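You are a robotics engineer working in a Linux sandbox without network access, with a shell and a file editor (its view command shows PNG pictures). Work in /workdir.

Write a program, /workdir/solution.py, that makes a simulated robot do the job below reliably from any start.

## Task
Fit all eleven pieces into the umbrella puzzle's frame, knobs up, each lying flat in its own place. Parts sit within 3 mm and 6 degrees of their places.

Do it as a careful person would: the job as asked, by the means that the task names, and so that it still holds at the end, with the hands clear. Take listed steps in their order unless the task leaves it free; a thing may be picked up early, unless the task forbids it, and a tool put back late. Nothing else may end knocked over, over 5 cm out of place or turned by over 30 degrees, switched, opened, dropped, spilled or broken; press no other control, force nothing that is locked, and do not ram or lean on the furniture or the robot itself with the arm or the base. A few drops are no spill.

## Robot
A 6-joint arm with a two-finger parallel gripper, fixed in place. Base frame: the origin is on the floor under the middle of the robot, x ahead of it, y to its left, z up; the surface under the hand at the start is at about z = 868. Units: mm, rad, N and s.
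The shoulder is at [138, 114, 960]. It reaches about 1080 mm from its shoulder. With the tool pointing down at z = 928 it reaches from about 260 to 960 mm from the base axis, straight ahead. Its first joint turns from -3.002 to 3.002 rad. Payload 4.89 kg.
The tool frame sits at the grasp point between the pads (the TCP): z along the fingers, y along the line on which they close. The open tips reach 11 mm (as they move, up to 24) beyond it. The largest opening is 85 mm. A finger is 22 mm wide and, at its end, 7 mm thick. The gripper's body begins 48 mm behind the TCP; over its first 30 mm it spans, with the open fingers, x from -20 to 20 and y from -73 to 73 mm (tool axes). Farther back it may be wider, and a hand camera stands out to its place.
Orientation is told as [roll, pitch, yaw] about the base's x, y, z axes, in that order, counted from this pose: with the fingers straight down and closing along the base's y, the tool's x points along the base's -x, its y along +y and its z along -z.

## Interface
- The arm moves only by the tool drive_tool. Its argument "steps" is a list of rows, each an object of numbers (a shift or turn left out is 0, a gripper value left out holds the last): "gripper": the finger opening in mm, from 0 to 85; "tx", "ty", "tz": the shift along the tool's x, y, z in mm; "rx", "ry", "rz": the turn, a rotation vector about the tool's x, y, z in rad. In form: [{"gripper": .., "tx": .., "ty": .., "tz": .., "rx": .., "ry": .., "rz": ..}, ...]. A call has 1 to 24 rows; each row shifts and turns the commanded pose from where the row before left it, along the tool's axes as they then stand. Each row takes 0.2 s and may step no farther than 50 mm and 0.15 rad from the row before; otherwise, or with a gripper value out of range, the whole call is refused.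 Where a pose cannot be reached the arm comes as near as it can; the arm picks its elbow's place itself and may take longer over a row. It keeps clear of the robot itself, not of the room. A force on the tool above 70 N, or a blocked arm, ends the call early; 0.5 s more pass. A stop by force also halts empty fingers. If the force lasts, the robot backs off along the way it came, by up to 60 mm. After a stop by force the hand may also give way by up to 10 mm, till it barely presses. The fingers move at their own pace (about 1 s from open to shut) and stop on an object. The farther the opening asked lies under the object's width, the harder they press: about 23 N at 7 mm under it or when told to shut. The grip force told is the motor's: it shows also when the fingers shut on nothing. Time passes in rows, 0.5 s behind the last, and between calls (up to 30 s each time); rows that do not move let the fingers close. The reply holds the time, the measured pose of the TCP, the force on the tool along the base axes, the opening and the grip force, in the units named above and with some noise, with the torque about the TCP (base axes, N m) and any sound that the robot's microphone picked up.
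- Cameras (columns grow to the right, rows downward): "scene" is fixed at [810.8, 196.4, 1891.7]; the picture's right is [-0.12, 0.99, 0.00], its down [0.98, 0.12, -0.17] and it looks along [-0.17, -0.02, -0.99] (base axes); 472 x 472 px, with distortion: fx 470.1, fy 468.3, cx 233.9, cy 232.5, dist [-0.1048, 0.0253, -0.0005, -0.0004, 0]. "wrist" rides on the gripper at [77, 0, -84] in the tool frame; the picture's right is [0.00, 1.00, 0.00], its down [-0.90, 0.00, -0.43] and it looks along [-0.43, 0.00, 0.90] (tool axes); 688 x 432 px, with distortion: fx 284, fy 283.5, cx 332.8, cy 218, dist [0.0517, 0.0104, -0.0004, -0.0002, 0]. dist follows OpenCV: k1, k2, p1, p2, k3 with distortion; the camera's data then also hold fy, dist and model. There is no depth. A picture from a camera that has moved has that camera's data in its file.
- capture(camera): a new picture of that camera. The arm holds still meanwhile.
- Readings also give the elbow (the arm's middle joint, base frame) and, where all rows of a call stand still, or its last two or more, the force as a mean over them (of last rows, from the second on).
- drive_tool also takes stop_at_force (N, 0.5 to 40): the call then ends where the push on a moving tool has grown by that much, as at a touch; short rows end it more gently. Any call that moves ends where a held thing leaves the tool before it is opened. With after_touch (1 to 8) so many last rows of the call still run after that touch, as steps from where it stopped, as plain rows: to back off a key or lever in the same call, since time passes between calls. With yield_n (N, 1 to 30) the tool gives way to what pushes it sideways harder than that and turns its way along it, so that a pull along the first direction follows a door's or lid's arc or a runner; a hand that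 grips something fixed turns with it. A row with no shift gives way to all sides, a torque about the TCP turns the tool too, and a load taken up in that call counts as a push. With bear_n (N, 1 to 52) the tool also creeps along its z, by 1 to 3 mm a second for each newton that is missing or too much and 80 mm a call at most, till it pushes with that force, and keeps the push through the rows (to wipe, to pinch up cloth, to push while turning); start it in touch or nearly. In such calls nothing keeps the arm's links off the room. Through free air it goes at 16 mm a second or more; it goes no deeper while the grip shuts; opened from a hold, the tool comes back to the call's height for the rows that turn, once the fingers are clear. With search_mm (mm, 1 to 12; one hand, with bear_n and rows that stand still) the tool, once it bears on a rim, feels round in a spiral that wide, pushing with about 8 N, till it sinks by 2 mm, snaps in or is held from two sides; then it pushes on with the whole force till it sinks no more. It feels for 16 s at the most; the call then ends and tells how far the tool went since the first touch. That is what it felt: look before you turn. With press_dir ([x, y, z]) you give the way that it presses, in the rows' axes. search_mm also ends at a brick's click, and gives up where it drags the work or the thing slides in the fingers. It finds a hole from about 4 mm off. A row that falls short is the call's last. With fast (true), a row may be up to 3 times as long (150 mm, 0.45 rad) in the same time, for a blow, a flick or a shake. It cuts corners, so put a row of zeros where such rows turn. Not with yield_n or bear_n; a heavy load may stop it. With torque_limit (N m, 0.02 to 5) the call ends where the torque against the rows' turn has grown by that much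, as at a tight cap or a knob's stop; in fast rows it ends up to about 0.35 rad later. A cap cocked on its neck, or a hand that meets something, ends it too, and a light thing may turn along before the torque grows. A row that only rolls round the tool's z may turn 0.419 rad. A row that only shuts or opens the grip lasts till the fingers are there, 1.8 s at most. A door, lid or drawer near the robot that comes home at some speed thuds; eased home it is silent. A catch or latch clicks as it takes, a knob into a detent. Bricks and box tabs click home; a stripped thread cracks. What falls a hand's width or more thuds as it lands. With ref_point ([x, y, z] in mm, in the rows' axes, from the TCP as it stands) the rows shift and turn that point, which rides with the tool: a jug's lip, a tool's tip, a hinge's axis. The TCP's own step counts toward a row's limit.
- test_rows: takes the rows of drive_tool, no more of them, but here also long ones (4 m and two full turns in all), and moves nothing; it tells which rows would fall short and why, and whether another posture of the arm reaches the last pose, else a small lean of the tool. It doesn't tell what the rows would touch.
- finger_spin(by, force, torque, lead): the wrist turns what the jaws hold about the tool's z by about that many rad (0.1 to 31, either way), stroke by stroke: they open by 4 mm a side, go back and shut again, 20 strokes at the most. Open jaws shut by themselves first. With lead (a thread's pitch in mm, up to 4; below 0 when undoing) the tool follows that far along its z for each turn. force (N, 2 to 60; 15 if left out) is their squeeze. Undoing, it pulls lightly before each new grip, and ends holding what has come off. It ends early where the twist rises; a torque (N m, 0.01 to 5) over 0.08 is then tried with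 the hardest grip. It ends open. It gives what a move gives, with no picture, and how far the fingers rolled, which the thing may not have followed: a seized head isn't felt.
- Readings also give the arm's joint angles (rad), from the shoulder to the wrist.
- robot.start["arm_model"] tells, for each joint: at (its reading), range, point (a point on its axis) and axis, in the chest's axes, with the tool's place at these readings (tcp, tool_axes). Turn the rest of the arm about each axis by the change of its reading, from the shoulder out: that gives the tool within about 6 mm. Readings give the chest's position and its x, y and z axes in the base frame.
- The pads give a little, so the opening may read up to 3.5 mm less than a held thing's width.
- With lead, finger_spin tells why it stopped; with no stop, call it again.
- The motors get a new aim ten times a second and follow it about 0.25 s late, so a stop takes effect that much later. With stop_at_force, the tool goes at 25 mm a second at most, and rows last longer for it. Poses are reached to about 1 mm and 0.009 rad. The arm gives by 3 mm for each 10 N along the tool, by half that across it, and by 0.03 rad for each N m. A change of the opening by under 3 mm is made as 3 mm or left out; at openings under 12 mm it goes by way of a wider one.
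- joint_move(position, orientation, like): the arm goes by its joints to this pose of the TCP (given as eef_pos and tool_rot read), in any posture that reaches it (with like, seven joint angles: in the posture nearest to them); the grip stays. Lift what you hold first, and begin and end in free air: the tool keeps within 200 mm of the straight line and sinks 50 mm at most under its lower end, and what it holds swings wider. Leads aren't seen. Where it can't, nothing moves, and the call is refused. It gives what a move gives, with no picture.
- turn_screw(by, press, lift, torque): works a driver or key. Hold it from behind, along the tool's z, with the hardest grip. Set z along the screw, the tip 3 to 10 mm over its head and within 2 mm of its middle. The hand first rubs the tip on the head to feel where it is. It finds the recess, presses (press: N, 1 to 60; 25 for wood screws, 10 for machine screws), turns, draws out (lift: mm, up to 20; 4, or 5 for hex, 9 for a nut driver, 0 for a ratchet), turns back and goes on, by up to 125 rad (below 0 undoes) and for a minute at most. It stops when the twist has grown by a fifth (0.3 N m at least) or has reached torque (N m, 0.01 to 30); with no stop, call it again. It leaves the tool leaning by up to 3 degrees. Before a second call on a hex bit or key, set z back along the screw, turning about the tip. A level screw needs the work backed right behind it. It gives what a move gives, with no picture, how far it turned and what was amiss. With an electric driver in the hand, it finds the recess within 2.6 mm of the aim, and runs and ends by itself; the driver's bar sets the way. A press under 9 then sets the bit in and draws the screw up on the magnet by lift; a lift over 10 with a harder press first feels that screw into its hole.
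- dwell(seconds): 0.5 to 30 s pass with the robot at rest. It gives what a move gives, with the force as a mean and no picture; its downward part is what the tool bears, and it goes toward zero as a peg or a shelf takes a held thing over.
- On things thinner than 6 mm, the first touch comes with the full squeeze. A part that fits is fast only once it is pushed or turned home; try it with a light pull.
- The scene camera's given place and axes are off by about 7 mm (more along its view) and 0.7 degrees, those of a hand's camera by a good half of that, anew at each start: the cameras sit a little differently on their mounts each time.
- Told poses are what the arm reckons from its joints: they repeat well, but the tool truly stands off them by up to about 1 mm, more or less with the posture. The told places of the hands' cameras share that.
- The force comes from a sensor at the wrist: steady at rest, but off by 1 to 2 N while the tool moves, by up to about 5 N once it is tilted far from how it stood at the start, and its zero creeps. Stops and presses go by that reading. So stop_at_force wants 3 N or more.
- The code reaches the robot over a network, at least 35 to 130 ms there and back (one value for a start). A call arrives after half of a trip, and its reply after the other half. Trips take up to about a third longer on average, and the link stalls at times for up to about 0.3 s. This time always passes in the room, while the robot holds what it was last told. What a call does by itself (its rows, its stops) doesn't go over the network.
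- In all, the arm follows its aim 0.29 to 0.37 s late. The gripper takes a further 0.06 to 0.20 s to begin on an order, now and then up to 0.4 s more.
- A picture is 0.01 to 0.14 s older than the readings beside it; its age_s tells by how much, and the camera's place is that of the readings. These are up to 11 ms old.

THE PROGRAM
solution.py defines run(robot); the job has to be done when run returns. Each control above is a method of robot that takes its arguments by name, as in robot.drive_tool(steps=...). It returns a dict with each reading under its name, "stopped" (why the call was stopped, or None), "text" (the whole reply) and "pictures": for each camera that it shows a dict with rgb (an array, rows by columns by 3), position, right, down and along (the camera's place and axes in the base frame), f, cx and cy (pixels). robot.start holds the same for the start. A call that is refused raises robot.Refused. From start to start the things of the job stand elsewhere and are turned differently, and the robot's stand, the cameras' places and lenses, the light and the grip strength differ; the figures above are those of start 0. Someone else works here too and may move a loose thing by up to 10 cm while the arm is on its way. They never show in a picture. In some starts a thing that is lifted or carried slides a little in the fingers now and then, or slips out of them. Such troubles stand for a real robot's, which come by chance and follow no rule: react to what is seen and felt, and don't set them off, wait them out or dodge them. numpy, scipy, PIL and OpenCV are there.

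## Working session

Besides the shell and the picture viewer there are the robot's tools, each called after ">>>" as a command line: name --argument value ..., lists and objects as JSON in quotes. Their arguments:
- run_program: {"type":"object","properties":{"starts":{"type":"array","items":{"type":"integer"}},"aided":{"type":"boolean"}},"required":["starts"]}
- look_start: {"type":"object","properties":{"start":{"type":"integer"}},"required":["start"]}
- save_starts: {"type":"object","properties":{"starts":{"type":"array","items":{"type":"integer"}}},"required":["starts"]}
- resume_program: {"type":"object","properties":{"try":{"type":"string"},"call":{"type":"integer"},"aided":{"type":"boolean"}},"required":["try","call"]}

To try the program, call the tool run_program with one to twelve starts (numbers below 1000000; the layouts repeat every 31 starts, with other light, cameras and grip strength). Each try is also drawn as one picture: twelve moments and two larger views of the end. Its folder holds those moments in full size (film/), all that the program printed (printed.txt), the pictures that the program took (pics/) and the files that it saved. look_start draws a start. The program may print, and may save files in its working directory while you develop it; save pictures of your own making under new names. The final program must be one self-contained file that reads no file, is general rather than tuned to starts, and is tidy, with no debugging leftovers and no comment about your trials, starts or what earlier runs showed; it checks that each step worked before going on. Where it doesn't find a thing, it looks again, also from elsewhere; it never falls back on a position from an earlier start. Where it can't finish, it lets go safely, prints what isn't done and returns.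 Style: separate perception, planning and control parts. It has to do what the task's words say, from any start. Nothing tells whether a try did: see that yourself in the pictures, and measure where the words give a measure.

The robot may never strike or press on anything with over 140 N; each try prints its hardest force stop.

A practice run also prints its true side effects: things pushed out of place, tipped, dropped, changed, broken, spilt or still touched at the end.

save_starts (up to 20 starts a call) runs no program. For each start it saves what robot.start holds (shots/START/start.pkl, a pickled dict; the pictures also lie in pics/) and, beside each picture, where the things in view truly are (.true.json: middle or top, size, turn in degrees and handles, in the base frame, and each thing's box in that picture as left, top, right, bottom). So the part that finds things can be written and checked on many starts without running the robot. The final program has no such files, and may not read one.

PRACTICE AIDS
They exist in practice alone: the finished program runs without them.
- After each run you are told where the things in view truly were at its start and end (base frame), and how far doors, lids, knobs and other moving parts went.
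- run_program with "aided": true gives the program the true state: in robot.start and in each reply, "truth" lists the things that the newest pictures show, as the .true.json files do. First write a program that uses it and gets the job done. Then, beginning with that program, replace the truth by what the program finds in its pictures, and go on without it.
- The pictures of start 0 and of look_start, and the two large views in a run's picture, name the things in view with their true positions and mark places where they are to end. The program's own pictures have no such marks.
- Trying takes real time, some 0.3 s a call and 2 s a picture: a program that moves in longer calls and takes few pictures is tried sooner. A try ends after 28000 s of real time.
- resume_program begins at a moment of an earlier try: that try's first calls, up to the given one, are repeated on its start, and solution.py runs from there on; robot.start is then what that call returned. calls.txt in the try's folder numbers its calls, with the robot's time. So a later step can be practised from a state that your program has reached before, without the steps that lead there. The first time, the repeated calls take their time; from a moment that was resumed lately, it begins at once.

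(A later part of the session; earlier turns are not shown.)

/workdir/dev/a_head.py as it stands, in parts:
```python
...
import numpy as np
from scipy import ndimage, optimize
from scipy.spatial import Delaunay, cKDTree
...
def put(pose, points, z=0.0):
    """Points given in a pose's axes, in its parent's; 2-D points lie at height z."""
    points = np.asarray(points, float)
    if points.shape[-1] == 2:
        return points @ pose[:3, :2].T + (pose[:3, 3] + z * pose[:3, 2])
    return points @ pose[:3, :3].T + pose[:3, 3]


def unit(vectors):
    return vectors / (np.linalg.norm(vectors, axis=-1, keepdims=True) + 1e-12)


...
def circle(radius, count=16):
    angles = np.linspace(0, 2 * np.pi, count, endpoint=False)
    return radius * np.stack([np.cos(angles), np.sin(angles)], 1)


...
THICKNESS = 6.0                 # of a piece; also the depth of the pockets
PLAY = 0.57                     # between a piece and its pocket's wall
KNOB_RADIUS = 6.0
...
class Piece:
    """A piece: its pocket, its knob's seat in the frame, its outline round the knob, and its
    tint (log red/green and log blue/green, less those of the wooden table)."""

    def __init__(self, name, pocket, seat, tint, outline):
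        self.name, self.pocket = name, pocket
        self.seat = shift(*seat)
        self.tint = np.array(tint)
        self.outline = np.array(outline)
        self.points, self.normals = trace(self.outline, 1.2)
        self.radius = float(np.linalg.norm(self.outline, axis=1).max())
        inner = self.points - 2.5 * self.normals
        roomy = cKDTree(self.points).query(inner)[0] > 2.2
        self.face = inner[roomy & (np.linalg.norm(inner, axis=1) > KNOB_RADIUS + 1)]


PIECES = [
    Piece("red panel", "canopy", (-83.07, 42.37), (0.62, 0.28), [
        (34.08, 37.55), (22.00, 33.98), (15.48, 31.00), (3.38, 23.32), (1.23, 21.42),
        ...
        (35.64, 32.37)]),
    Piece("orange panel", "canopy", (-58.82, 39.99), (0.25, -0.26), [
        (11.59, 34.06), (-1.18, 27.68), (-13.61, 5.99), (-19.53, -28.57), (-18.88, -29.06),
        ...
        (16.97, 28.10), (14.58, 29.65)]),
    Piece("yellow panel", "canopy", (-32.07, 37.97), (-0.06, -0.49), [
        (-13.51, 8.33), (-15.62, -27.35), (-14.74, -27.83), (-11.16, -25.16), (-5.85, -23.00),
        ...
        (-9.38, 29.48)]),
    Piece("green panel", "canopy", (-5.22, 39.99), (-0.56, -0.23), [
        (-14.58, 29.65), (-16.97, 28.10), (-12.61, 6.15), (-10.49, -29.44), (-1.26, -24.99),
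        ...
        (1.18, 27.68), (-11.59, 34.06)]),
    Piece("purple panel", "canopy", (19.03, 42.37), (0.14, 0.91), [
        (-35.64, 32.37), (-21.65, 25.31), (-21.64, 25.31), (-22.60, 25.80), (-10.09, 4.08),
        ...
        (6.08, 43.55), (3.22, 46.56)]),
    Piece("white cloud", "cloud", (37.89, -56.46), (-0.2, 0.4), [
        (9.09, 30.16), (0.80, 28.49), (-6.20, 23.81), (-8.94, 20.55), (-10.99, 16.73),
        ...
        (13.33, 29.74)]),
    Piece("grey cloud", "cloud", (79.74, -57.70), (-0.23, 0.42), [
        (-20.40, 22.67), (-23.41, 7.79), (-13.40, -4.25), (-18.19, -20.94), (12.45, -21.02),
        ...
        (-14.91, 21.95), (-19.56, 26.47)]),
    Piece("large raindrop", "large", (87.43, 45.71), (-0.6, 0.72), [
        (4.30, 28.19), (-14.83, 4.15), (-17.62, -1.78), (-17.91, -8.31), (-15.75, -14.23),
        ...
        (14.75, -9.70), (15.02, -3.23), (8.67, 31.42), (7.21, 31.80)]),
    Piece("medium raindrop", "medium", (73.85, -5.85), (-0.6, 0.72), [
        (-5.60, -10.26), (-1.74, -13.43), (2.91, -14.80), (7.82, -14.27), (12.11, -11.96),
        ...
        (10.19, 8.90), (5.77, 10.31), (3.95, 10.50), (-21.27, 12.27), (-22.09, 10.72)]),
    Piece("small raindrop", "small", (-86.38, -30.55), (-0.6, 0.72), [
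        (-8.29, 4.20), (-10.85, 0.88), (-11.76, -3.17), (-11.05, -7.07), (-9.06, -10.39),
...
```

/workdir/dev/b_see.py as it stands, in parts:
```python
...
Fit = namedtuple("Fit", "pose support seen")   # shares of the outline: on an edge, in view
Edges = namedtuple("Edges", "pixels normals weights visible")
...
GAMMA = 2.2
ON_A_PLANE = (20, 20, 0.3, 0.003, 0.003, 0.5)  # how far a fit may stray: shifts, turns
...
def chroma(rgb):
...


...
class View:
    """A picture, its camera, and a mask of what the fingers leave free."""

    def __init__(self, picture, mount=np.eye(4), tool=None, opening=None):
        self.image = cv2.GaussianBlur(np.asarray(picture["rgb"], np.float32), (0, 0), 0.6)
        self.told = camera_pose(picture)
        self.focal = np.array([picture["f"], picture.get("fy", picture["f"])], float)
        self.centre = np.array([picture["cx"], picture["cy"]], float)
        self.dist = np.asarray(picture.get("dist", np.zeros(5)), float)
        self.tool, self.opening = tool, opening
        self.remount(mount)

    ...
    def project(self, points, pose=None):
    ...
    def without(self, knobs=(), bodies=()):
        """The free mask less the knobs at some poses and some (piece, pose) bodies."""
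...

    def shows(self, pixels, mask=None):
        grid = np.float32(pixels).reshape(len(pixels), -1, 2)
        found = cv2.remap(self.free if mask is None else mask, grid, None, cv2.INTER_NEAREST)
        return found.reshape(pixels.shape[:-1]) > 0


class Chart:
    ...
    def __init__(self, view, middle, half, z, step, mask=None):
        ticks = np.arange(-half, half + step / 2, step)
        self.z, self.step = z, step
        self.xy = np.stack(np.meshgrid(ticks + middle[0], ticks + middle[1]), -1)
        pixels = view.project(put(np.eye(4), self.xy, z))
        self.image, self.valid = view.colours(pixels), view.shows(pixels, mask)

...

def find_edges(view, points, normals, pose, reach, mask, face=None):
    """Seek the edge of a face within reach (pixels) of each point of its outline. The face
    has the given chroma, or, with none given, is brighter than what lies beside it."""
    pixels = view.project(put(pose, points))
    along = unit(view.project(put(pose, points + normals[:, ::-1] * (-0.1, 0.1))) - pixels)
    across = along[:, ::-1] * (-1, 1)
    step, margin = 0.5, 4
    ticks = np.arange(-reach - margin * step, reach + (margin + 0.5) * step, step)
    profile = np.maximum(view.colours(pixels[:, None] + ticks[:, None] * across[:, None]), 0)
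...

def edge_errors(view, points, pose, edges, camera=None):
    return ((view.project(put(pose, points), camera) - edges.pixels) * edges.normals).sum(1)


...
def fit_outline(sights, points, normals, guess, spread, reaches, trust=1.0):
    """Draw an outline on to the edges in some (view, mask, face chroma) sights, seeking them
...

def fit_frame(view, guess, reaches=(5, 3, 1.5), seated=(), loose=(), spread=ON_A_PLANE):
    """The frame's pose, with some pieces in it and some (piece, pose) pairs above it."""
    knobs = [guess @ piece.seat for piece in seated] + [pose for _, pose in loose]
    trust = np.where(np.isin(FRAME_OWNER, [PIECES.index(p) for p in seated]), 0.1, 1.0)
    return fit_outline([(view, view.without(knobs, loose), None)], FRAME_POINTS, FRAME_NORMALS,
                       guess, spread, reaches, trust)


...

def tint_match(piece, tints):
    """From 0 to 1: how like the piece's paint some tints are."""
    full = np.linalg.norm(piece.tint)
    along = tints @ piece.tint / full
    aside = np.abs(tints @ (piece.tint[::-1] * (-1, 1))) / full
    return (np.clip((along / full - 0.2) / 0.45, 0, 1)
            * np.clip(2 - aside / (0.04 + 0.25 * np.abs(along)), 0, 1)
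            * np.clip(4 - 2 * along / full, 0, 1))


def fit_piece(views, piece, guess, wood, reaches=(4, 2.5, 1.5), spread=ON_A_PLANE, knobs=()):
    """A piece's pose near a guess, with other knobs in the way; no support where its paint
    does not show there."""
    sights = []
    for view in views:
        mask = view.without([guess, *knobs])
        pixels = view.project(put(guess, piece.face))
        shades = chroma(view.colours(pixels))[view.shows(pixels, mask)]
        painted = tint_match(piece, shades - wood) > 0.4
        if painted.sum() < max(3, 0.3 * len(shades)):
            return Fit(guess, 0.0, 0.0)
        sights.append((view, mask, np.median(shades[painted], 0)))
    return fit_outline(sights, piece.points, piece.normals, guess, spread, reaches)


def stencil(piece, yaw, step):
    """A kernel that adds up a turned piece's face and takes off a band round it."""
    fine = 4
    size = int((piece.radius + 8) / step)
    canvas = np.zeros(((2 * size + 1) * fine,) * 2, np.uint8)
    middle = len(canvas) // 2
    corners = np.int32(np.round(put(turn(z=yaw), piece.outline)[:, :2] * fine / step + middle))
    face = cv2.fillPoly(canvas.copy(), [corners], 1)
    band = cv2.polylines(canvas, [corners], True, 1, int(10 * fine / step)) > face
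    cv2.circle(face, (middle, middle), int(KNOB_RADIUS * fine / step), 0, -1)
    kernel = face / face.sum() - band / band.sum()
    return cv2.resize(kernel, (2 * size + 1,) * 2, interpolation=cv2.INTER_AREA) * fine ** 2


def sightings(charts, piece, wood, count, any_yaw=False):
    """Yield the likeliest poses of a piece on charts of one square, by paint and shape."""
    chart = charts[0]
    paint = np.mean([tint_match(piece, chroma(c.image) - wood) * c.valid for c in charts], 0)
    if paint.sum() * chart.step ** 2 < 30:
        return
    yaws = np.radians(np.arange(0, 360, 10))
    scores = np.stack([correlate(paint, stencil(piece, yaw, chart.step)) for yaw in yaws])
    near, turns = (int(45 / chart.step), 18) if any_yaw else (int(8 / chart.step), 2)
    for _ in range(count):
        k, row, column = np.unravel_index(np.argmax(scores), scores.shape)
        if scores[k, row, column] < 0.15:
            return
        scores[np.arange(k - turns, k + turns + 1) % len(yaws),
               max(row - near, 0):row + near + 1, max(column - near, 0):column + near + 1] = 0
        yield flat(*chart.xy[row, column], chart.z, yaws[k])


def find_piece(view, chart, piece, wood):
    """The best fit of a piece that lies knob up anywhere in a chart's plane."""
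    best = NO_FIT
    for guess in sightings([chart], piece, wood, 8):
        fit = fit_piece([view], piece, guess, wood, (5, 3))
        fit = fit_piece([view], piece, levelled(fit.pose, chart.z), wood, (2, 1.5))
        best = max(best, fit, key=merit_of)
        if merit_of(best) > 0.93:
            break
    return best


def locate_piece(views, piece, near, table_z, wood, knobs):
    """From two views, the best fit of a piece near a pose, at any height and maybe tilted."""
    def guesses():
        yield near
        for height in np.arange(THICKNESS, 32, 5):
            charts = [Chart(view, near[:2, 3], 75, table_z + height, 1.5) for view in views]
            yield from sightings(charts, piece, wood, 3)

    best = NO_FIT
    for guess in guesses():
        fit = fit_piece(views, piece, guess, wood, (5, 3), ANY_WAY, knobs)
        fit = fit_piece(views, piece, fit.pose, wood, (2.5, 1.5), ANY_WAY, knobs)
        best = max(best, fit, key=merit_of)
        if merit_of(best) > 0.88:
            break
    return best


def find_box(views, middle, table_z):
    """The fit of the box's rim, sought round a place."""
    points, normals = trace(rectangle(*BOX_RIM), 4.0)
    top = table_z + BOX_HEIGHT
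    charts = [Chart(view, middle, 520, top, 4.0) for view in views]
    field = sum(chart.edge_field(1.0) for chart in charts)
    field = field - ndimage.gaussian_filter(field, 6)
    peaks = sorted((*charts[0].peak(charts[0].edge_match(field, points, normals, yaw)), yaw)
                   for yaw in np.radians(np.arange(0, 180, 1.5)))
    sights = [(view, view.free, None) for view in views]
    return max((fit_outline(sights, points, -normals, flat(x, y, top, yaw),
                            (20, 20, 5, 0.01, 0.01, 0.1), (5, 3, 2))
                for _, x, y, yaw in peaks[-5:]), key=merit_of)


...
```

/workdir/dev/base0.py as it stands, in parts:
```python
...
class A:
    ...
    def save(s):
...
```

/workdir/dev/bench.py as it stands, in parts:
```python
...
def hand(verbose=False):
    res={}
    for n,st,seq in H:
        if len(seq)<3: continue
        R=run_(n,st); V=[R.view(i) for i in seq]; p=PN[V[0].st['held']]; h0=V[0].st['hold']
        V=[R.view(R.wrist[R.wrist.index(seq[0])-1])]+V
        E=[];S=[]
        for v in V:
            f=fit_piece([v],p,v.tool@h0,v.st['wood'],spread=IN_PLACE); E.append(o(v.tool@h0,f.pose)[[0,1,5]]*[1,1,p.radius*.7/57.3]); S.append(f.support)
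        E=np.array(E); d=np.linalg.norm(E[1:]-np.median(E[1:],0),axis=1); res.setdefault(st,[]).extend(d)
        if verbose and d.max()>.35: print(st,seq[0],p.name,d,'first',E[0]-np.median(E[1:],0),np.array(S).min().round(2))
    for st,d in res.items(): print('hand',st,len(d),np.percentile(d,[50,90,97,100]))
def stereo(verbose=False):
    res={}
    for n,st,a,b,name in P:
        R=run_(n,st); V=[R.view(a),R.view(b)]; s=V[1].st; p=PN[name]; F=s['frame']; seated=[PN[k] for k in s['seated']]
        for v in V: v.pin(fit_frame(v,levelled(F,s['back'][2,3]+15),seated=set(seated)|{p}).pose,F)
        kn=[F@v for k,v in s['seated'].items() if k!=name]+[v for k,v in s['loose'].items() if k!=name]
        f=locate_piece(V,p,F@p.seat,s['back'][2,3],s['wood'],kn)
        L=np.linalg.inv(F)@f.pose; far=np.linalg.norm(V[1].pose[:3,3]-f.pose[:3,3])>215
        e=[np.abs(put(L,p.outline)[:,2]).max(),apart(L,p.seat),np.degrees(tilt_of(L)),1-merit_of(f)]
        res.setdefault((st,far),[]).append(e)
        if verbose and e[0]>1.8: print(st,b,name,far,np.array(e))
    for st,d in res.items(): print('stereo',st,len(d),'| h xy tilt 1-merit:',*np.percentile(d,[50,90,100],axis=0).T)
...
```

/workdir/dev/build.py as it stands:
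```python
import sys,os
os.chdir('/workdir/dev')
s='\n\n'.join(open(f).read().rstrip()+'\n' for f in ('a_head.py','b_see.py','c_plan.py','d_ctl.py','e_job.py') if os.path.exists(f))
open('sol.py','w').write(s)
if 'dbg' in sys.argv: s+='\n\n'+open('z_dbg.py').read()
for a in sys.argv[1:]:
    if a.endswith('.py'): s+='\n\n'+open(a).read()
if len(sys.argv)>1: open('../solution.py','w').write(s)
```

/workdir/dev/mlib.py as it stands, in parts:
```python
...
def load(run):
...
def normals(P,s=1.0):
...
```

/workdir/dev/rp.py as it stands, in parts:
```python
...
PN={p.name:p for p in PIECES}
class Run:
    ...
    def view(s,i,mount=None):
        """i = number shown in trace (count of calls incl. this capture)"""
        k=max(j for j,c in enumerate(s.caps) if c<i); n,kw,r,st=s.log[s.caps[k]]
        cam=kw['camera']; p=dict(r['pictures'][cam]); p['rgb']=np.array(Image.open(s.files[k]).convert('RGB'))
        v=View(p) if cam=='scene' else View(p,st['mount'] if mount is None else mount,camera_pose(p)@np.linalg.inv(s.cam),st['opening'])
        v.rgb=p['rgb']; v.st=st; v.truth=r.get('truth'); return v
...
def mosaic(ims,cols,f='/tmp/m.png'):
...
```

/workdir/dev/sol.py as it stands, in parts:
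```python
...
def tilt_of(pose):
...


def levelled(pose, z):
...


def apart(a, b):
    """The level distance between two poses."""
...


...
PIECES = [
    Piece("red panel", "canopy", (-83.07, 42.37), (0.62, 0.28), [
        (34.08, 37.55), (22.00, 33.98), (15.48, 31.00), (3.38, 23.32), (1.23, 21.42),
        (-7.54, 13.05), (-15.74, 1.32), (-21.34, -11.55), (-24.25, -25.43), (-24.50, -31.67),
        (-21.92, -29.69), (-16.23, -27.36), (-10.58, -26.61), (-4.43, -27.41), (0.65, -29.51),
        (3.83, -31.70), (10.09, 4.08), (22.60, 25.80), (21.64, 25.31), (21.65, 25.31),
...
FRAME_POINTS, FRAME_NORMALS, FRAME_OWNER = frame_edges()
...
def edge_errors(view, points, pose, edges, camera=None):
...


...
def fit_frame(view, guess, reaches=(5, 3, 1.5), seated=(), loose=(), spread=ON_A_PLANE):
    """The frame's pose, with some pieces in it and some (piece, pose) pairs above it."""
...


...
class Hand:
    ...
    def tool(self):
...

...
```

View /tmp/m.png

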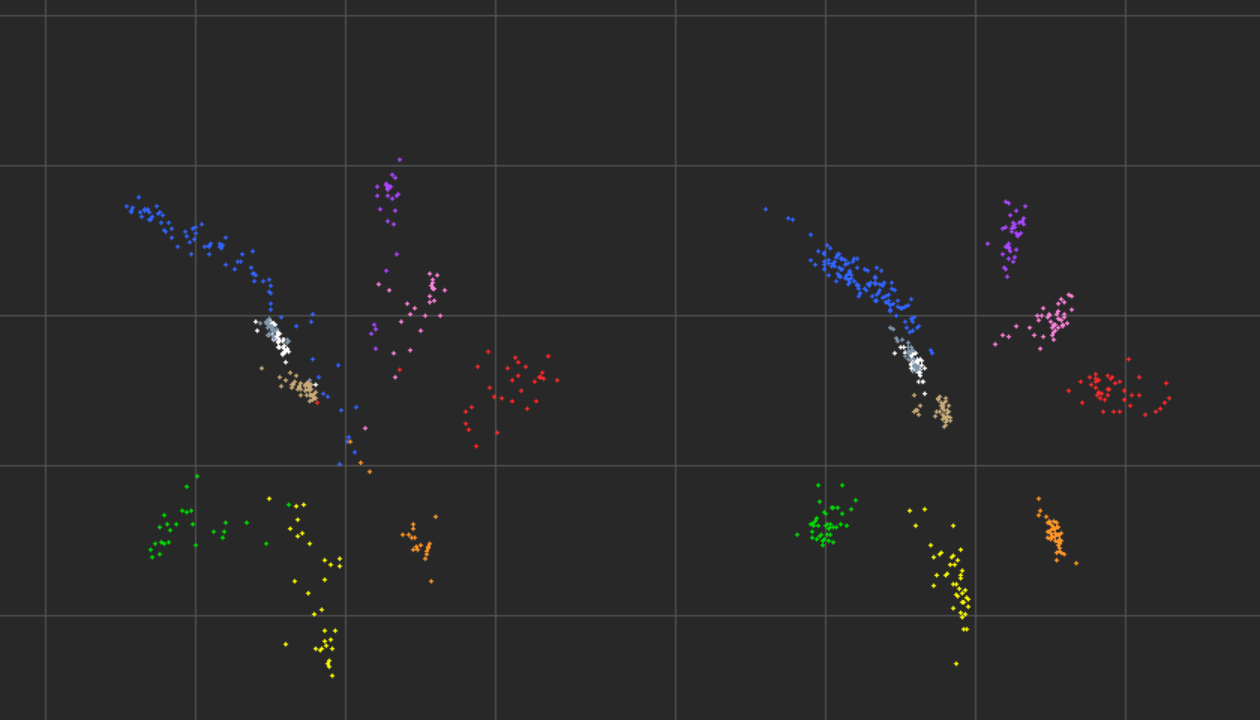

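```bash
cd /workdir/dev; python3 - <<'E'
import re
s=open('a_head.py').read()
T={'red panel':'((0.42, 0.38), (0.8, 0.27))','orange panel':'((0.2, 0.03), (0.32, -0.42))','yellow panel':'((-0.06, -0.3), (-0.03, -0.9))','green panel':'((-0.5, -0.04), (-0.67, -0.36))','purple panel':'((0.04, 0.78), (0.21, 1.03))','handle':'((0.21, 0.55), (0.38, 0.63))','white cloud':'CLOUDY','grey cloud':'CLOUDY','large raindrop':'BLUE','medium raindrop':'BLUE','small raindrop':'BLUE'}
for k,v in T.items():
    s,n=re.subn(r'(Piece\("%s", "\w+", \([^)]*\), )\([^)]*\)'%k,lambda m:m[1]+v,s); assert n==1
s=s.replace('PIECES = [','CLOUDY = ((-0.19, 0.37), (-0.27, 0.47))\nBLUE = ((-0.45, 0.72), (-0.8, 0.89))\nPIECES = [')
s=s.replace('''and its
    tint (log red/green and log blue/green, less those of the wooden table)."""''','''and its
    palest and deepest tints (log red/green and log blue/green, less those of the table)."""''')
s=s.replace('seat, tint, outline','seat, tints, outline').replace('self.tint = np.array(tint)','self.tints = np.array(tints)')
s=s.replace('import ndimage, optimize','import ndimage, optimize, special')
open('a_head.py','w').write(s)

s=open('b_see.py').read()
s=s.replace('''    """A picture, its camera, and a mask of what the fingers leave free."""

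    def __init__(self, picture, mount=np.eye(4), tool=None, opening=None):''','''    """A picture, its camera, the table's chroma in it, and a mask of what the fingers leave
    free."""

    def __init__(self, picture, mount=np.eye(4), tool=None, opening=None, wood=None):''')
s=s.replace("self.tool, self.opening = tool, opening","self.tool, self.opening, self.wood = tool, opening, wood")
s=s.replace('''    def shows(self, pixels''','''    def tints(self, rgb):
        """How colours differ from the table's. The far scene camera shows paints paler."""
        return (chroma(rgb) - self.wood) * (1.2 if self.tool is None else 1.0)

    def shows(self, pixels''')
s=s.replace("self.z, self.step = z, step","self.view, self.z, self.step = view, z, step")
a=s.index('def find_edges'); b=s.index('def edge_errors')
s=s[:a]+'''class EdgeModel:
    """The light across an edge: a face, perhaps a dark seam, and what lies beyond, blurred."""
    TICKS = np.arange(-5, 5.1, 2 / 3)
    PLACES = np.arange(-3.5, 1.6, 0.25)
    SEAMS = (0, 0.25, 0.5, 0.8, 1.2, 1.7, 2.3, 3, 4, 5)
    BLURS = (0.85, 1.0, 1.15, 1.35, 1.6)
    DARK = 0.1
    TAPER = 4.0

    def __init__(self):
        blur, place, seam, tick = np.meshgrid(self.BLURS, self.PLACES, self.SEAMS, self.TICKS,
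                                              indexing="ij")
        self.taper = np.exp(-0.5 * (self.TICKS[:, None] / self.TAPER) ** 2)
        parts = special.ndtr(np.stack([(place - tick) / blur, (tick - place - seam) / blur], -1))
        self.bases = np.float32(np.moveaxis(np.linalg.qr(parts * self.taper)[0], (3, 4), (0, 1)))

    def face_ends(self, view, pixels, across):
        """How far beyond some pixels near an edge the face ends."""
        light = np.maximum(view.colours(pixels[:, None] + self.TICKS[:, None] * across[:, None]), 1)
        light = (light / light.mean((1, 2), keepdims=True)) ** GAMMA - self.DARK
        light = np.float32(light * self.taper)
        explained = np.square(np.tensordot(light, self.bases, (1, 0))).sum((1, 2)).max(3)
        misfit = np.square(light).sum((1, 2))[:, None, None] - explained
        self.last = np.argmin(np.log(misfit.min(2) + 1e-3).sum(0))
        misfit = misfit[:, self.last] + 1e-3
        likely = (misfit.min(1, keepdims=True) / misfit) ** 6
        return likely @ self.PLACES / likely.sum(1)


EDGE_MODEL = EdgeModel()


def find_edges(view, points, normals, pose, reach, mask, face=None):
    """Seek the edge of a face within reach (pixels) of each point of its outline. The face
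    has the given colour, or, with none given, is brighter than what lies beside it."""
    pixels = view.project(put(pose, points))
    along = unit(view.project(put(pose, points + normals[:, ::-1] * (-0.1, 0.1))) - pixels)
    across = along[:, ::-1] * (-1, 1)
    step, margin = 0.5, 4
    ticks = np.arange(-reach - margin * step, reach + (margin + 0.5) * step, step)
    profile = np.maximum(view.colours(pixels[:, None] + ticks[:, None] * across[:, None]), 0)
    level = profile.mean((1, 2), keepdims=True) + 1
    light = level * (profile / level) ** GAMMA / GAMMA
    slope = ndimage.gaussian_filter1d(light, 0.9, axis=1, order=1, mode="nearest") / step
    inside = profile[:, :-2 * margin]
    if face is None:
        strength, likeness = np.maximum(-slope.mean(2), 0), 1.0
    else:
        strength = np.sqrt((slope ** 2).mean(2))
        spread = 0.1 + 0.2 * np.linalg.norm(chroma(face))
        likeness = np.exp(-((chroma(inside) - chroma(face)) ** 2).sum(2) / (2 * spread ** 2)
                          - 2 * np.log((inside.mean(2) + 8) / (face.mean() + 8)) ** 2)
    before, here, after = (strength[:, margin + d:len(ticks) - margin + d] for d in (-1, 0, 1))
    contrast = here / (inside.mean(2) + 25)
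    merit = (here > before) * (here >= after) * likeness * contrast ** 2 / (contrast ** 2 + 0.002)
    ticks = ticks[margin:-margin]
    best = np.arange(len(points)), np.argmax(merit * np.exp(-0.25 * (ticks / reach) ** 2), 1)
    visible = view.shows(pixels + 1.5 * across, mask) & view.shows(pixels - 1.5 * across, mask)
    found = visible & (merit[best] > 0.12)
    pixels = pixels + ticks[best[1], None] * across
    if reach < 3 and found.any():
        beyond = EDGE_MODEL.face_ends(view, pixels[found], across[found])
        pixels[found] += beyond[:, None] * across[found]
    return Edges(pixels, across, found * merit[best], visible)


'''+s[b:]
a=s.index('def tint_match'); b=s.index('def stencil')
s=s[:a]+'''def tint_match(piece, tints):
    """From 0 to 1: how like the piece's paint some tints are."""
    pale, deep = piece.tints
    depth = np.clip((tints - pale) @ (deep - pale) / np.sum((deep - pale) ** 2), 0, 1)
    nearest = pale + depth[..., None] * (deep - pale)
    leeway = 0.05 + 0.22 * np.linalg.norm(nearest, axis=-1)
    return np.clip(1.6 * (1 - np.linalg.norm(tints - nearest, axis=-1) / leeway), 0, 1)


def fit_piece(views, piece, guess, reaches=(4, 2.5, 2), spread=ON_A_PLANE, knobs=()):
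    """A piece's pose near a guess, with other knobs in the way; no support where its paint
    does not show there."""
    sights = []
    for view in views:
        mask = view.without([guess, *knobs])
        pixels = view.project(put(guess, piece.face))
        colours = view.colours(pixels)[view.shows(pixels, mask)]
        painted = tint_match(piece, view.tints(colours)) > 0.2
        if painted.sum() < max(3, 0.25 * len(colours)):
            return Fit(guess, 0.0, 0.0)
        sights.append((view, mask, np.median(colours[painted], 0)))
    return fit_outline(sights, piece.points, piece.normals, guess, spread, reaches)


'''+s[b:]
s=s.replace("chroma(c.image) - wood","c.view.tints(c.image)")
a=s.index('def sightings'); b=s.index('def find_box')
s=s[:a]+s[a:b].replace(' wood,','').replace(', wood)',')').replace('(2, 1.5)','(2.5, 2)').replace('(2.5, 1.5)','(2.5, 2)')+s[b:]
s=s.replace("reaches=(5, 3, 1.5)","reaches=(5, 2.5, 2)")
open('b_see.py','w').write(s)
s=open('rp.py').read()
s=s.replace("st['opening'])","st['opening'],st['wood'])"); open('rp.py','w').write(s)
s=open('bench.py').read()
s=s.replace("v.st['wood'],","").replace("s['wood'],","").replace("        L=np.linalg","        if f.pose is None: print('none',st,b,name); continue\n        L=np.linalg"); open('bench.py','w').write(s)
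E
python3 build.py; python3 bench.py v
```

```text
7 478 grey cloud [0.94 0.11 0.02 0.   0.03] first [-0.08 -0.09  1.43] 0.73
16 886 white cloud [0.77 0.73 0.11 0.03 0.   0.02 0.03] first [-0.65  0.3  -0.37] 0.94
hand 6 59 [0.03 0.12 0.19 0.28]
hand 7 44 [0.05 0.16 0.25 0.94]
hand 16 83 [0.02 0.09 0.21 0.77]
none 6 376 small raindrop
7 841 large raindrop False [16.05 50.25 34.97  0.57]
stereo (6, np.False_) 28 | h xy tilt 1-merit: [0.33 0.59 0.84] [0.52 0.68 0.89] [0.62 1.1  1.87] [0.01 0.03 0.03]
stereo (6, np.True_) 1 | h xy tilt 1-merit: [0.4 0.4 0.4] [0.61 0.61 0.61] [0.59 0.59 0.59] [0.03 0.03 0.03]
stereo (7, np.False_) 20 | h xy tilt 1-merit: [ 0.36  0.97 16.05] [ 0.35  0.8  50.25] [ 0.71  1.75 34.97] [0.01 0.06 0.57]
stereo (7, np.True_) 5 | h xy tilt 1-merit: [0.39 1.22 1.49] [0.39 0.48 0.51] [1.14 2.63 3.07] [0.04 0.05 0.05]
stereo (16, np.False_) 23 | h xy tilt 1-merit: [0.46 0.69 0.92] [0.42 0.65 1.41] [0.75 1.54 2.07] [0.01 0.02 0.03]
stereo (16, np.True_) 7 | h xy tilt 1-merit: [0.44 0.57 0.67] [0.61 0.73 0.79] [0.48 0.87 1.  ] [0.02 0.04 0.05]
19
```

```bash
cd /workdir/dev; cat > v5.py <<'E'
from rp import *
import sol,sys
runs=eval(sys.argv[1]) if len(sys.argv)>1 else [(11,6),(11,7),(11,16)]
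def resid(v,pts,nor,pose,mask,face):
    e=find_edges(v,pts,nor,pose,2.5,mask,face); r=-edge_errors(v,pts,pose,e)
    sc=((v.project(put(pose,pts+.1*nor))-v.project(put(pose,pts)))*e.normals).sum(1)*10
    return np.where((e.weights>.3)&(sc>1.2),r/sc,np.nan)
D={p.name:[] for p in PIECES}; FR=[]
for n,st in runs:
    R=Run(n,st); bl=[]
    for i in R.wrist[:330]:
        v=R.view(i); s=v.st
        if s['wood'] is None: continue
        loose={k:P for k,P in s['loose'].items() if tilt_of(P)<1e-4}
        items={**loose,**{k:s['frame']@x for k,x in s['seated'].items()}}
        kn=list(items.values())+list(s['loose'].values()); held=[]
        if s['held']: items[s['held']]=v.tool@s['hold']; held=[(PN[s['held']],items[s['held']])]
        for k,P in items.items():
            p=PN[k]
            if s['held'] and k!=s['held'] and apart(P,items[s['held']])<90: continue
            if np.linalg.norm(P[:3,3]-v.pose[:3,3])>230 or v.shows(v.project(put(P,p.points))).mean()<.55: continue
            f=fit_piece([v],p,P,knobs=kn,spread=(20,20,.02,.001,.001,.5))
            if f.support<.85: continue
            m=v.without([f.pose]+kn); px=v.project(put(f.pose,p.face)); c=np.median(v.colours(px)[v.shows(px,m)],0)
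            D[k].append((st,0 if k in loose else 1 if k in s['seated'] else 2,resid(v,p.points,p.normals,f.pose,m,c)))
        seated=[PN[k] for k in s['seated']]
        f=fit_frame(v,levelled(s['frame'],s['back'][2,3]+15),seated=seated,loose=held)
        if f.support>.9 and f.seen>.4:
            r=resid(v,FRAME_POINTS,FRAME_NORMALS,f.pose,v.without(kn+[P for _,P in held],held),None)
            r[np.isin(FRAME_OWNER,[PIECES.index(p) for p in seated])]=np.nan; FR.append((st,r)); bl.append(getattr(EDGE_MODEL,'last',0))
    print(st,np.bincount(bl))
pickle.dump((D,FR),open('resid.pkl','wb'))
import warnings; warnings.simplefilter('ignore')
ims=[]
for p in PIECES:
    d=D[p.name]; A=np.array([r for *_,r in d]); m=np.nanmedian(A,0)
    print(p.name,len(d),'by kind',np.array([np.nanmedian([r for s,k,r in d if k==q] or [0]) for q in range(3)]),'by start',np.array([np.nanmedian([r for s,k,r in d if s==q] or [0]) for _,q in runs]),'rms %.2f max %.2f'%(np.nanstd(m),np.nanmax(np.abs(m))))
im=np.full((1000,1260,3),255,np.uint8); xy=lambda q:(int(630+q[0]*5.1),int(500-q[1]*5.1))
for p in PIECES:
    m=np.nanmedian([r for *_,r in D[p.name]],0); c=p.seat[:2,3]
    cv2.polylines(im,[np.array([xy(q+c) for q in p.outline])],True,(150,150,150))
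    for q,nn,r in zip(p.points+c,p.normals,m):
        if r==r: cv2.line(im,xy(q),xy(q+nn*r*15),(220,0,0) if r>0 else (0,0,255),1,cv2.LINE_AA)
m=np.nanmedian([r for _,r in FR],0)
for q,nn,r in zip(FRAME_POINTS,FRAME_NORMALS,m):
    if r==r: cv2.line(im,xy(q),xy(q+nn*r*15),(0,160,0),2,cv2.LINE_AA)
print('frame',np.array([np.nanmedian(m[FRAME_OWNER==k]) for k in range(-1,11)]))
Image.fromarray(im).save('/tmp/m.png')
E
python3 v5.py
```

```text
6 [ 0 92]
7 [ 37 137]
16 [243]
red panel 148 by kind [-0.14 -0.05  0.  ] by start [-0.07 -0.02 -0.06] rms 0.14 max 1.10
orange panel 161 by kind [-0.01 -0.04 -0.  ] by start [-0.01 -0.   -0.06] rms 0.05 max 0.21
yellow panel 181 by kind [-0.   -0.02  0.  ] by start [-0.04 -0.01 -0.01] rms 0.06 max 0.26
green panel 149 by kind [-0.04 -0.05 -0.01] by start [-0.03 -0.05 -0.01] rms 0.06 max 0.37
purple panel 203 by kind [-0.12 -0.14 -0.07] by start [-0.13 -0.17 -0.09] rms 0.06 max 0.44
handle 162 by kind [-0.06 -0.11 -0.02] by start [-0.05 -0.07 -0.13] rms 0.08 max 0.66
white cloud 109 by kind [-0.14 -0.12 -0.03] by start [-0.13 -0.11 -0.14] rms 0.03 max 0.24
grey cloud 57 by kind [-0.1  -0.09 -0.03] by start [-0.09 -0.06 -0.01] rms 0.07 max 0.55
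large raindrop 72 by kind [-0.12 -0.06 -0.01] by start [-0.1  -0.12 -0.11] rms 0.04 max 0.24
medium raindrop 74 by kind [-0.11 -0.05  0.  ] by start [-0.03 -0.11 -0.07] rms 0.06 max 0.17
small raindrop 29 by kind [-0.01 -0.    0.  ] by start [-0.   -0.01  0.  ] rms 0.09 max 0.29
frame [ 0. -0. -0. -0. -0. -0. -0.  0.  0. -0.  0. -0.]
```

View /tmp/m.png

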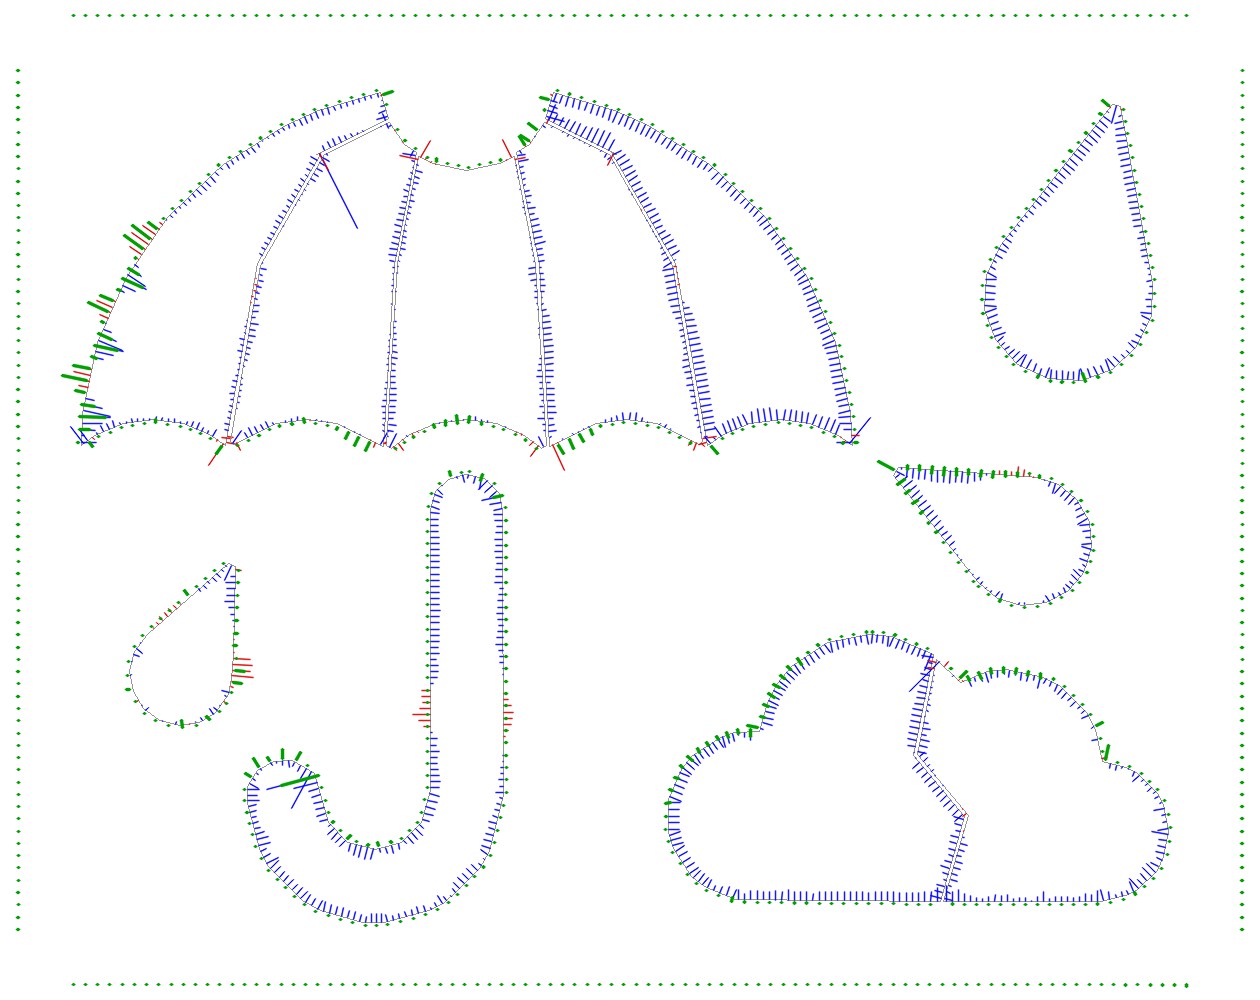

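```bash
cd /workdir/dev; sed -i 's/BLURS = (0.85, 1.0, 1.15, 1.35, 1.6)/BLURS = (0.7, 0.8, 0.9, 1.0, 1.15, 1.35)/' b_see.py; python3 build.py; python3 v5.py; python3 bench.py | grep -v none; for d in 0.04 0.16; do sed -i "s/DARK = .*/DARK = $d/" b_see.py; python3 build.py; echo DARK $d; python3 v5.py | sed -n '4p;6p;8p;10p;12p'; python3 bench.py | grep -v "none\|True"; done
```

```text
6 [ 0  0  0 92]
7 [  0   0 145  29]
16 [  0  16 227]
red panel 148 by kind [-0.14 -0.05  0.  ] by start [-0.07 -0.02 -0.06] rms 0.14 max 1.10
orange panel 161 by kind [-0.01 -0.04 -0.  ] by start [-0.01 -0.   -0.06] rms 0.05 max 0.21
yellow panel 181 by kind [-0.   -0.02  0.  ] by start [-0.04 -0.01 -0.01] rms 0.06 max 0.27
green panel 149 by kind [-0.04 -0.05 -0.01] by start [-0.03 -0.05 -0.01] rms 0.06 max 0.37
purple panel 204 by kind [-0.12 -0.14 -0.07] by start [-0.13 -0.17 -0.09] rms 0.06 max 0.44
handle 162 by kind [-0.06 -0.11 -0.02] by start [-0.05 -0.07 -0.12] rms 0.08 max 0.65
white cloud 109 by kind [-0.13 -0.12 -0.03] by start [-0.13 -0.11 -0.14] rms 0.03 max 0.24
grey cloud 57 by kind [-0.1  -0.09 -0.02] by start [-0.09 -0.06 -0.01] rms 0.07 max 0.55
large raindrop 72 by kind [-0.12 -0.06 -0.01] by start [-0.1  -0.12 -0.11] rms 0.04 max 0.24
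medium raindrop 74 by kind [-0.11 -0.05  0.  ] by start [-0.03 -0.11 -0.07] rms 0.06 max 0.17
small raindrop 29 by kind [-0.01 -0.    0.  ] by start [-0.   -0.01  0.  ] rms 0.09 max 0.29
frame [ 0.   -0.   -0.   -0.   -0.   -0.   -0.    0.01  0.   -0.    0.   -0.  ]
hand 6 59 [0.03 0.13 0.19 0.28]
hand 7 44 [0.05 0.16 0.25 0.94]
hand 16 83 [0.02 0.1  0.21 0.77]
stereo (6, np.False_) 28 | h xy tilt 1-merit: [0.33 0.59 0.84] [0.52 0.68 0.89] [0.62 1.1  1.87] [0.01 0.03 0.03]
stereo (6, np.True_) 1 | h xy tilt 1-merit: [0.4 0.4 0.4] [0.61 0.61 0.61] [0.59 0.59 0.59] [0.03 0.03 0.03]
stereo (7, np.False_) 20 | h xy tilt 1-merit: [ 0.36  0.97 16.18] [ 0.35  0.8  50.28] [ 0.7   1.73 35.19] [0.01 0.05 0.57]
stereo (7, np.True_) 5 | h xy tilt 1-merit: [0.43 1.22 1.47] [0.36 0.48 0.51] [1.15 2.64 3.05] [0.04 0.05 0.05]
stereo (16, np.False_) 23 | h xy tilt 1-merit: [0.42 0.72 0.95] [0.43 0.66 1.41] [0.63 1.6  2.11] [0.01 0.02 0.03]
stereo (16, np.True_) 7 | h xy tilt 1-merit: [0.43 0.53 0.68] [0.6  0.73 0.78] [0.47 0.9  1.05] [0.02 0.04 0.05]
19
DARK 0.04
red panel 148 by kind [-0.13 -0.05  0.  ] by start [-0.07 -0.02 -0.05] rms 0.13 max 1.05
yellow panel 182 by kind [-0.   -0.01  0.  ] by start [-0.03 -0.01 -0.  ] rms 0.06 max 0.29
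purple panel 204 by kind [-0.12 -0.13 -0.07] by start [-0.12 -0.16 -0.08] rms 0.06 max 0.31
white cloud 109 by kind [-0.13 -0.11 -0.02] by start [-0.12 -0.07 -0.14] rms 0.03 max 0.23
large raindrop 71 by kind [-0.12 -0.05 -0.01] by start [-0.09 -0.11 -0.1 ] rms 0.04 max 0.25
hand 6 59 [0.03 0.13 0.23 0.23]
hand 7 44 [0.05 0.16 0.25 0.92]
hand 16 83 [0.03 0.1  0.22 0.76]
stereo (6, np.False_) 28 | h xy tilt 1-merit: [0.33 0.52 0.7 ] [0.52 0.67 0.86] [0.63 0.92 1.55] [0.01 0.03 0.03]
stereo (7, np.False_) 20 | h xy tilt 1-merit: [ 0.32  0.91 16.02] [ 0.33  0.77 50.26] [ 0.61  1.57 34.52] [0.01 0.05 0.58]
stereo (16, np.False_) 23 | h xy tilt 1-merit: [0.39 0.66 0.8 ] [0.41 0.64 1.35] [0.6  1.36 1.9 ] [0.01 0.02 0.03]
20
DARK 0.16
red panel 148 by kind [-0.14 -0.05 -0.  ] by start [-0.07 -0.02 -0.06] rms 0.14 max 1.11
yellow panel 181 by kind [-0.   -0.03  0.  ] by start [-0.06 -0.02 -0.03] rms 0.06 max 0.27
purple panel 204 by kind [-0.12 -0.14 -0.08] by start [-0.14 -0.2  -0.09] rms 0.06 max 0.47
white cloud 109 by kind [-0.14 -0.13 -0.03] by start [-0.14 -0.13 -0.15] rms 0.03 max 0.25
large raindrop 72 by kind [-0.12 -0.09 -0.01] by start [-0.11 -0.12 -0.11] rms 0.04 max 0.24
hand 6 59 [0.03 0.13 0.18 0.32]
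hand 7 44 [0.05 0.18 0.21 0.91]
hand 16 83 [0.02 0.09 0.19 0.76]
stereo (6, np.False_) 28 | h xy tilt 1-merit: [0.39 0.69 1.01] [0.54 0.71 0.93] [0.65 1.4  1.98] [0.01 0.03 0.03]
stereo (7, np.False_) 20 | h xy tilt 1-merit: [ 0.42  1.2  16.14] [ 0.36  0.84 50.28] [ 0.75  1.89 34.97] [0.01 0.06 0.57]
stereo (16, np.False_) 23 | h xy tilt 1-merit: [0.45 0.83 1.04] [0.44 0.67 1.44] [0.84 1.73 2.3 ] [0.01 0.03 0.03]
20
```

```bash
cd /workdir/dev; sed -i '/DARK = /d; s/ - self.DARK//; /TAPER = /d; s/self.TAPER/4/' b_see.py; python3 build.py; python3 v5.py >/dev/null; cat > v6.py <<'E'
from rp import *
import warnings,re,textwrap,sys; warnings.simplefilter('ignore')
D,FR=pickle.load(open('resid.pkl','rb')); SH=float(sys.argv[1])
def tm(A):
    A=np.array(A); m=np.nanmedian(A,0); A=np.where(np.abs(A-m)<.3,A,np.nan); return np.nanmean(A,0),(A==A).sum(0)
src=open('a_head.py').read()
for p in PIECES:
    m,n=tm([r for *_,r in D[p.name]]); m=m-np.nanmedian(m)-SH
    Q=p.points+np.nan_to_num(m)[:,None]*p.normals; w=np.minimum(n,10)/10*(m==m)
    w[np.linalg.norm(p.points,axis=1)<9.3]*=0.02
    V=[v for v in p.outline if not (abs(abs(v[0])-21.645)<.01 and abs(v[1]-25.31)<.01)]
    if p.name=='red panel' and SH:
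        V2=[]
        for a,b in zip(V,V[1:]+V[:1]):
            V2.append(a)
            if a[0]<-7 and b[1]<a[1] and np.linalg.norm(a-b)>10: V2.append((a+b)/2)
        V=V2
    V=np.array(V); E=unit(np.roll(V,-1,0)-V); sharp=V[(E*np.roll(E,1,0)).sum(1)<.6]
    if len(sharp): w[cKDTree(sharp).query(p.points)[0]<1.4]*=.02
    def res(x):
        A=V+x.reshape(-1,2); B=np.roll(A,-1,0); d=B-A
        t=np.clip(((Q[:,None]-A)*d).sum(2)/(d*d).sum(1),0,1); k=np.linalg.norm(Q[:,None]-A-t[...,None]*d,axis=2).argmin(1)
        u=unit(d[k]); return np.r_[np.sqrt(w)*((Q-A[k])*(u[:,::-1]*(1,-1))).sum(1),.12*x]
    r=optimize.least_squares(res,np.zeros(V.size),loss='soft_l1',f_scale=.1); N=V+r.x.reshape(-1,2)
    while True:
        a,b=np.roll(N,1,0),np.roll(N,-1,0); u=unit(b-a); dv=np.abs((N-a)[:,0]*u[:,1]-(N-a)[:,1]*u[:,0])
        if dv.min()>.07: break
        N=np.delete(N,dv.argmin(),0)
    print(p.name,len(p.outline),len(N),'rms %.3f'%r.fun[:len(Q)].std(),'move %.2f'%np.abs(r.x).max())
    txt=textwrap.fill(' '.join('(%.2f,~%.2f),'%tuple(v) for v in N)[:-1]+']),',99,initial_indent=' '*8,subsequent_indent=' '*8,break_on_hyphens=False).replace('~',' ')
    src,k=re.subn(r'(Piece\("%s".*?\[\n).*?\]\),'%p.name,lambda mm:mm[1]+txt,src,flags=re.S,count=1); assert k
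open('a_head.py','w').write(src)
E
python3 v6.py 0.08; sed -i 's/PLAY = 0.57 /PLAY = 0.65 /' a_head.py; python3 build.py; python3 v5.py | tail -12;  python3 bench.py | grep -v "none"
```

```text
red panel 21 18 rms 0.042 move 0.44
orange panel 12 12 rms 0.014 move 0.50
yellow panel 16 16 rms 0.013 move 0.29
green panel 12 12 rms 0.020 move 0.23
purple panel 21 18 rms 0.023 move 0.35
handle 32 31 rms 0.032 move 0.44
white cloud 21 21 rms 0.011 move 0.13
grey cloud 23 22 rms 0.025 move 0.35
large raindrop 14 14 rms 0.019 move 0.12
medium raindrop 15 15 rms 0.028 move 0.24
small raindrop 14 14 rms 0.021 move 0.28
red panel 149 by kind [-0.01  0.    0.04] by start [0.   0.01 0.  ] rms 0.04 max 0.24
orange panel 160 by kind [0.01 0.01 0.02] by start [0.03 0.02 0.  ] rms 0.04 max 0.22
yellow panel 178 by kind [0.07 0.01 0.02] by start [0.   0.02 0.02] rms 0.05 max 0.40
green panel 156 by kind [ 0.02  0.02 -0.  ] by start [ 0.02  0.01 -0.  ] rms 0.04 max 0.31
purple panel 209 by kind [-0.02 -0.04 -0.  ] by start [-0.01 -0.11 -0.01] rms 0.04 max 0.28
handle 162 by kind [0.   0.   0.06] by start [ 0.02  0.02 -0.  ] rms 0.05 max 0.29
white cloud 109 by kind [-0. -0.  0.] by start [-0.  0. -0.] rms 0.02 max 0.14
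grey cloud 57 by kind [-0. -0.  0.] by start [-0.    0.    0.01] rms 0.09 max 0.97
large raindrop 74 by kind [-0.01  0.    0.02] by start [-0.   -0.01 -0.01] rms 0.03 max 0.16
medium raindrop 74 by kind [-0.    0.02  0.  ] by start [ 0.04 -0.   -0.  ] rms 0.03 max 0.19
small raindrop 29 by kind [0.03 0.07 0.  ] by start [0.03 0.03 0.  ] rms 0.06 max 0.25
frame [ 0.    0.    0.    0.03  0.    0.   -0.    0.03  0.    0.    0.02  0.  ]
hand 6 59 [0.03 0.12 0.16 0.22]
hand 7 44 [0.05 0.14 0.35 0.94]
hand 16 83 [0.02 0.1  0.19 0.77]
stereo (6, np.False_) 28 | h xy tilt 1-merit: [0.25 0.54 0.88] [0.51 0.68 0.8 ] [0.4  1.13 2.16] [0.01 0.03 0.05]
stereo (6, np.True_) 1 | h xy tilt 1-merit: [0.27 0.27 0.27] [0.64 0.64 0.64] [0.12 0.12 0.12] [0.03 0.03 0.03]
stereo (7, np.False_) 20 | h xy tilt 1-merit: [ 0.26  0.5  17.8 ] [ 0.34  0.71 55.33] [ 0.48  1.24 22.86] [0.01 0.05 0.48]
stereo (7, np.True_) 5 | h xy tilt 1-merit: [0.34 0.74 0.81] [0.29 0.48 0.5 ] [0.57 1.37 1.67] [0.03 0.07 0.08]
stereo (16, np.False_) 23 | h xy tilt 1-merit: [0.23 0.4  0.48] [0.36 0.62 1.35] [0.51 0.76 0.89] [0.01 0.02 0.02]
stereo (16, np.True_) 7 | h xy tilt 1-merit: [0.27 0.5  0.63] [0.59 0.68 0.68] [0.21 0.97 1.41] [0.   0.04 0.05]
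22
```

View /tmp/m.png

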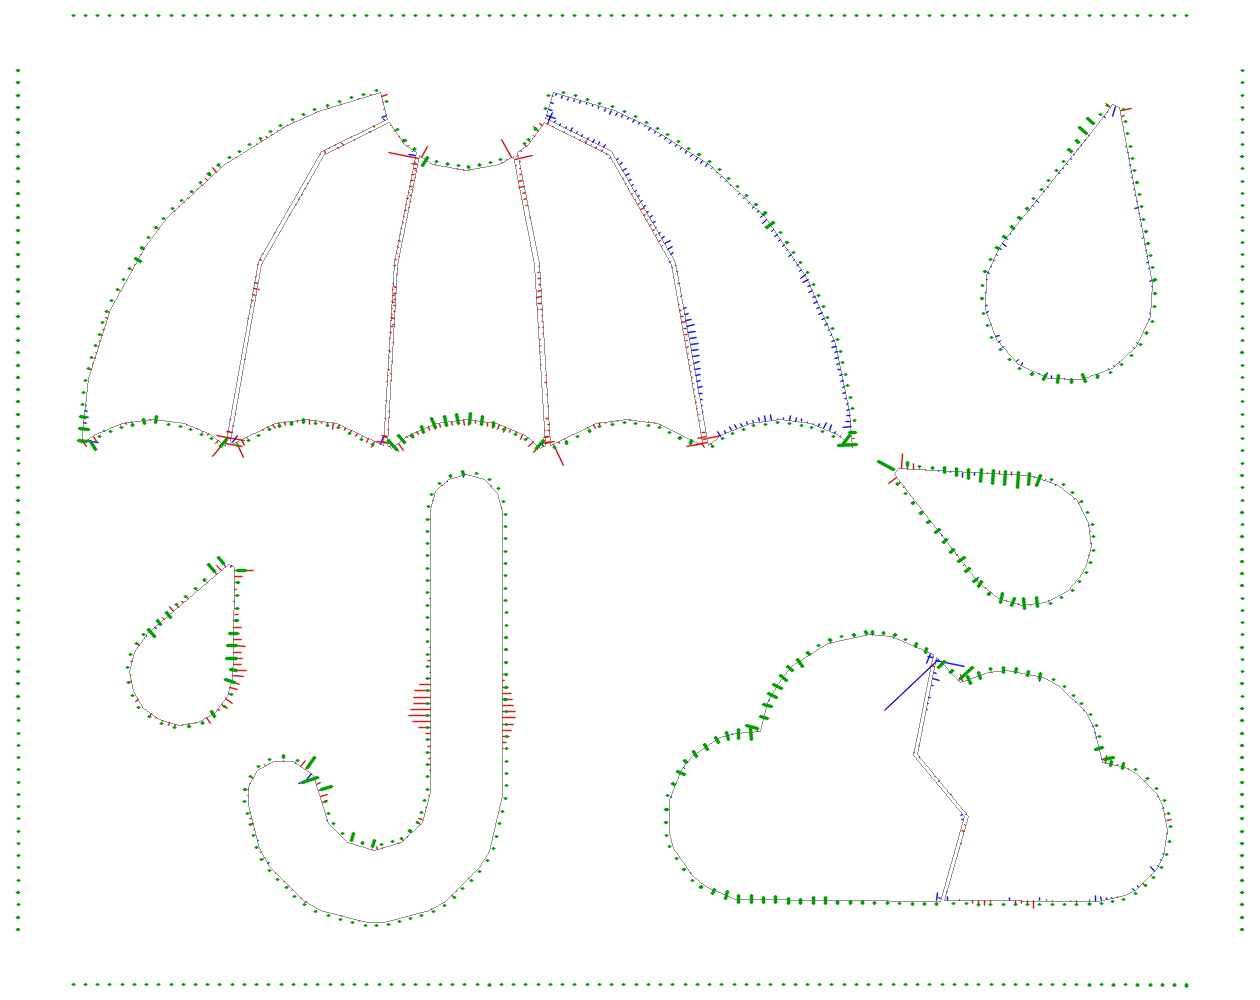

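```bash
cd /workdir/dev; cat > v7.py <<'E'
from rp import *
D={p.name:[] for p in PIECES}; ring=circle(5.6,32); ims=[]
for n,st in [(11,6),(11,7),(11,16)]:
    R=Run(n,st)
    for i in R.wrist[:330]:
        v=R.view(i); s=v.st
        if s['wood'] is None or s['held']: continue
        loose={k:P for k,P in s['loose'].items() if tilt_of(P)<1e-4}
        items={**loose,**{k:s['frame']@x for k,x in s['seated'].items()}}
        for k,P in items.items():
            d=v.pose[:3,3]-P[:3,3]
            if np.linalg.norm(d)>300 or np.hypot(*d[:2])/d[2]>.22 or v.shows(v.project(put(P,PN[k].points))).mean()<.8: continue
            f=fit_piece([v],PN[k],P,knobs=list(items.values()))
            if f.support<.9: continue
            g=np.arange(-10,10.01,.1); xy=np.stack(np.meshgrid(g,-g),-1)
            D[k].append(v.colours(v.project(put(f.pose,xy,19))))
for k,d in D.items():
    im=np.uint8(np.clip(np.mean(d,0),0,255)) if d else np.zeros((201,201,3),np.uint8)
    cv2.circle(im,(100,100),60,(0,255,255),1); cv2.putText(im,'%s %d'%(k,len(d)),(3,14),0,.45,(0,0,0)); ims.append(im)
mosaic(ims,6)
E
python3 v7.py
```

```text
(no output)
```

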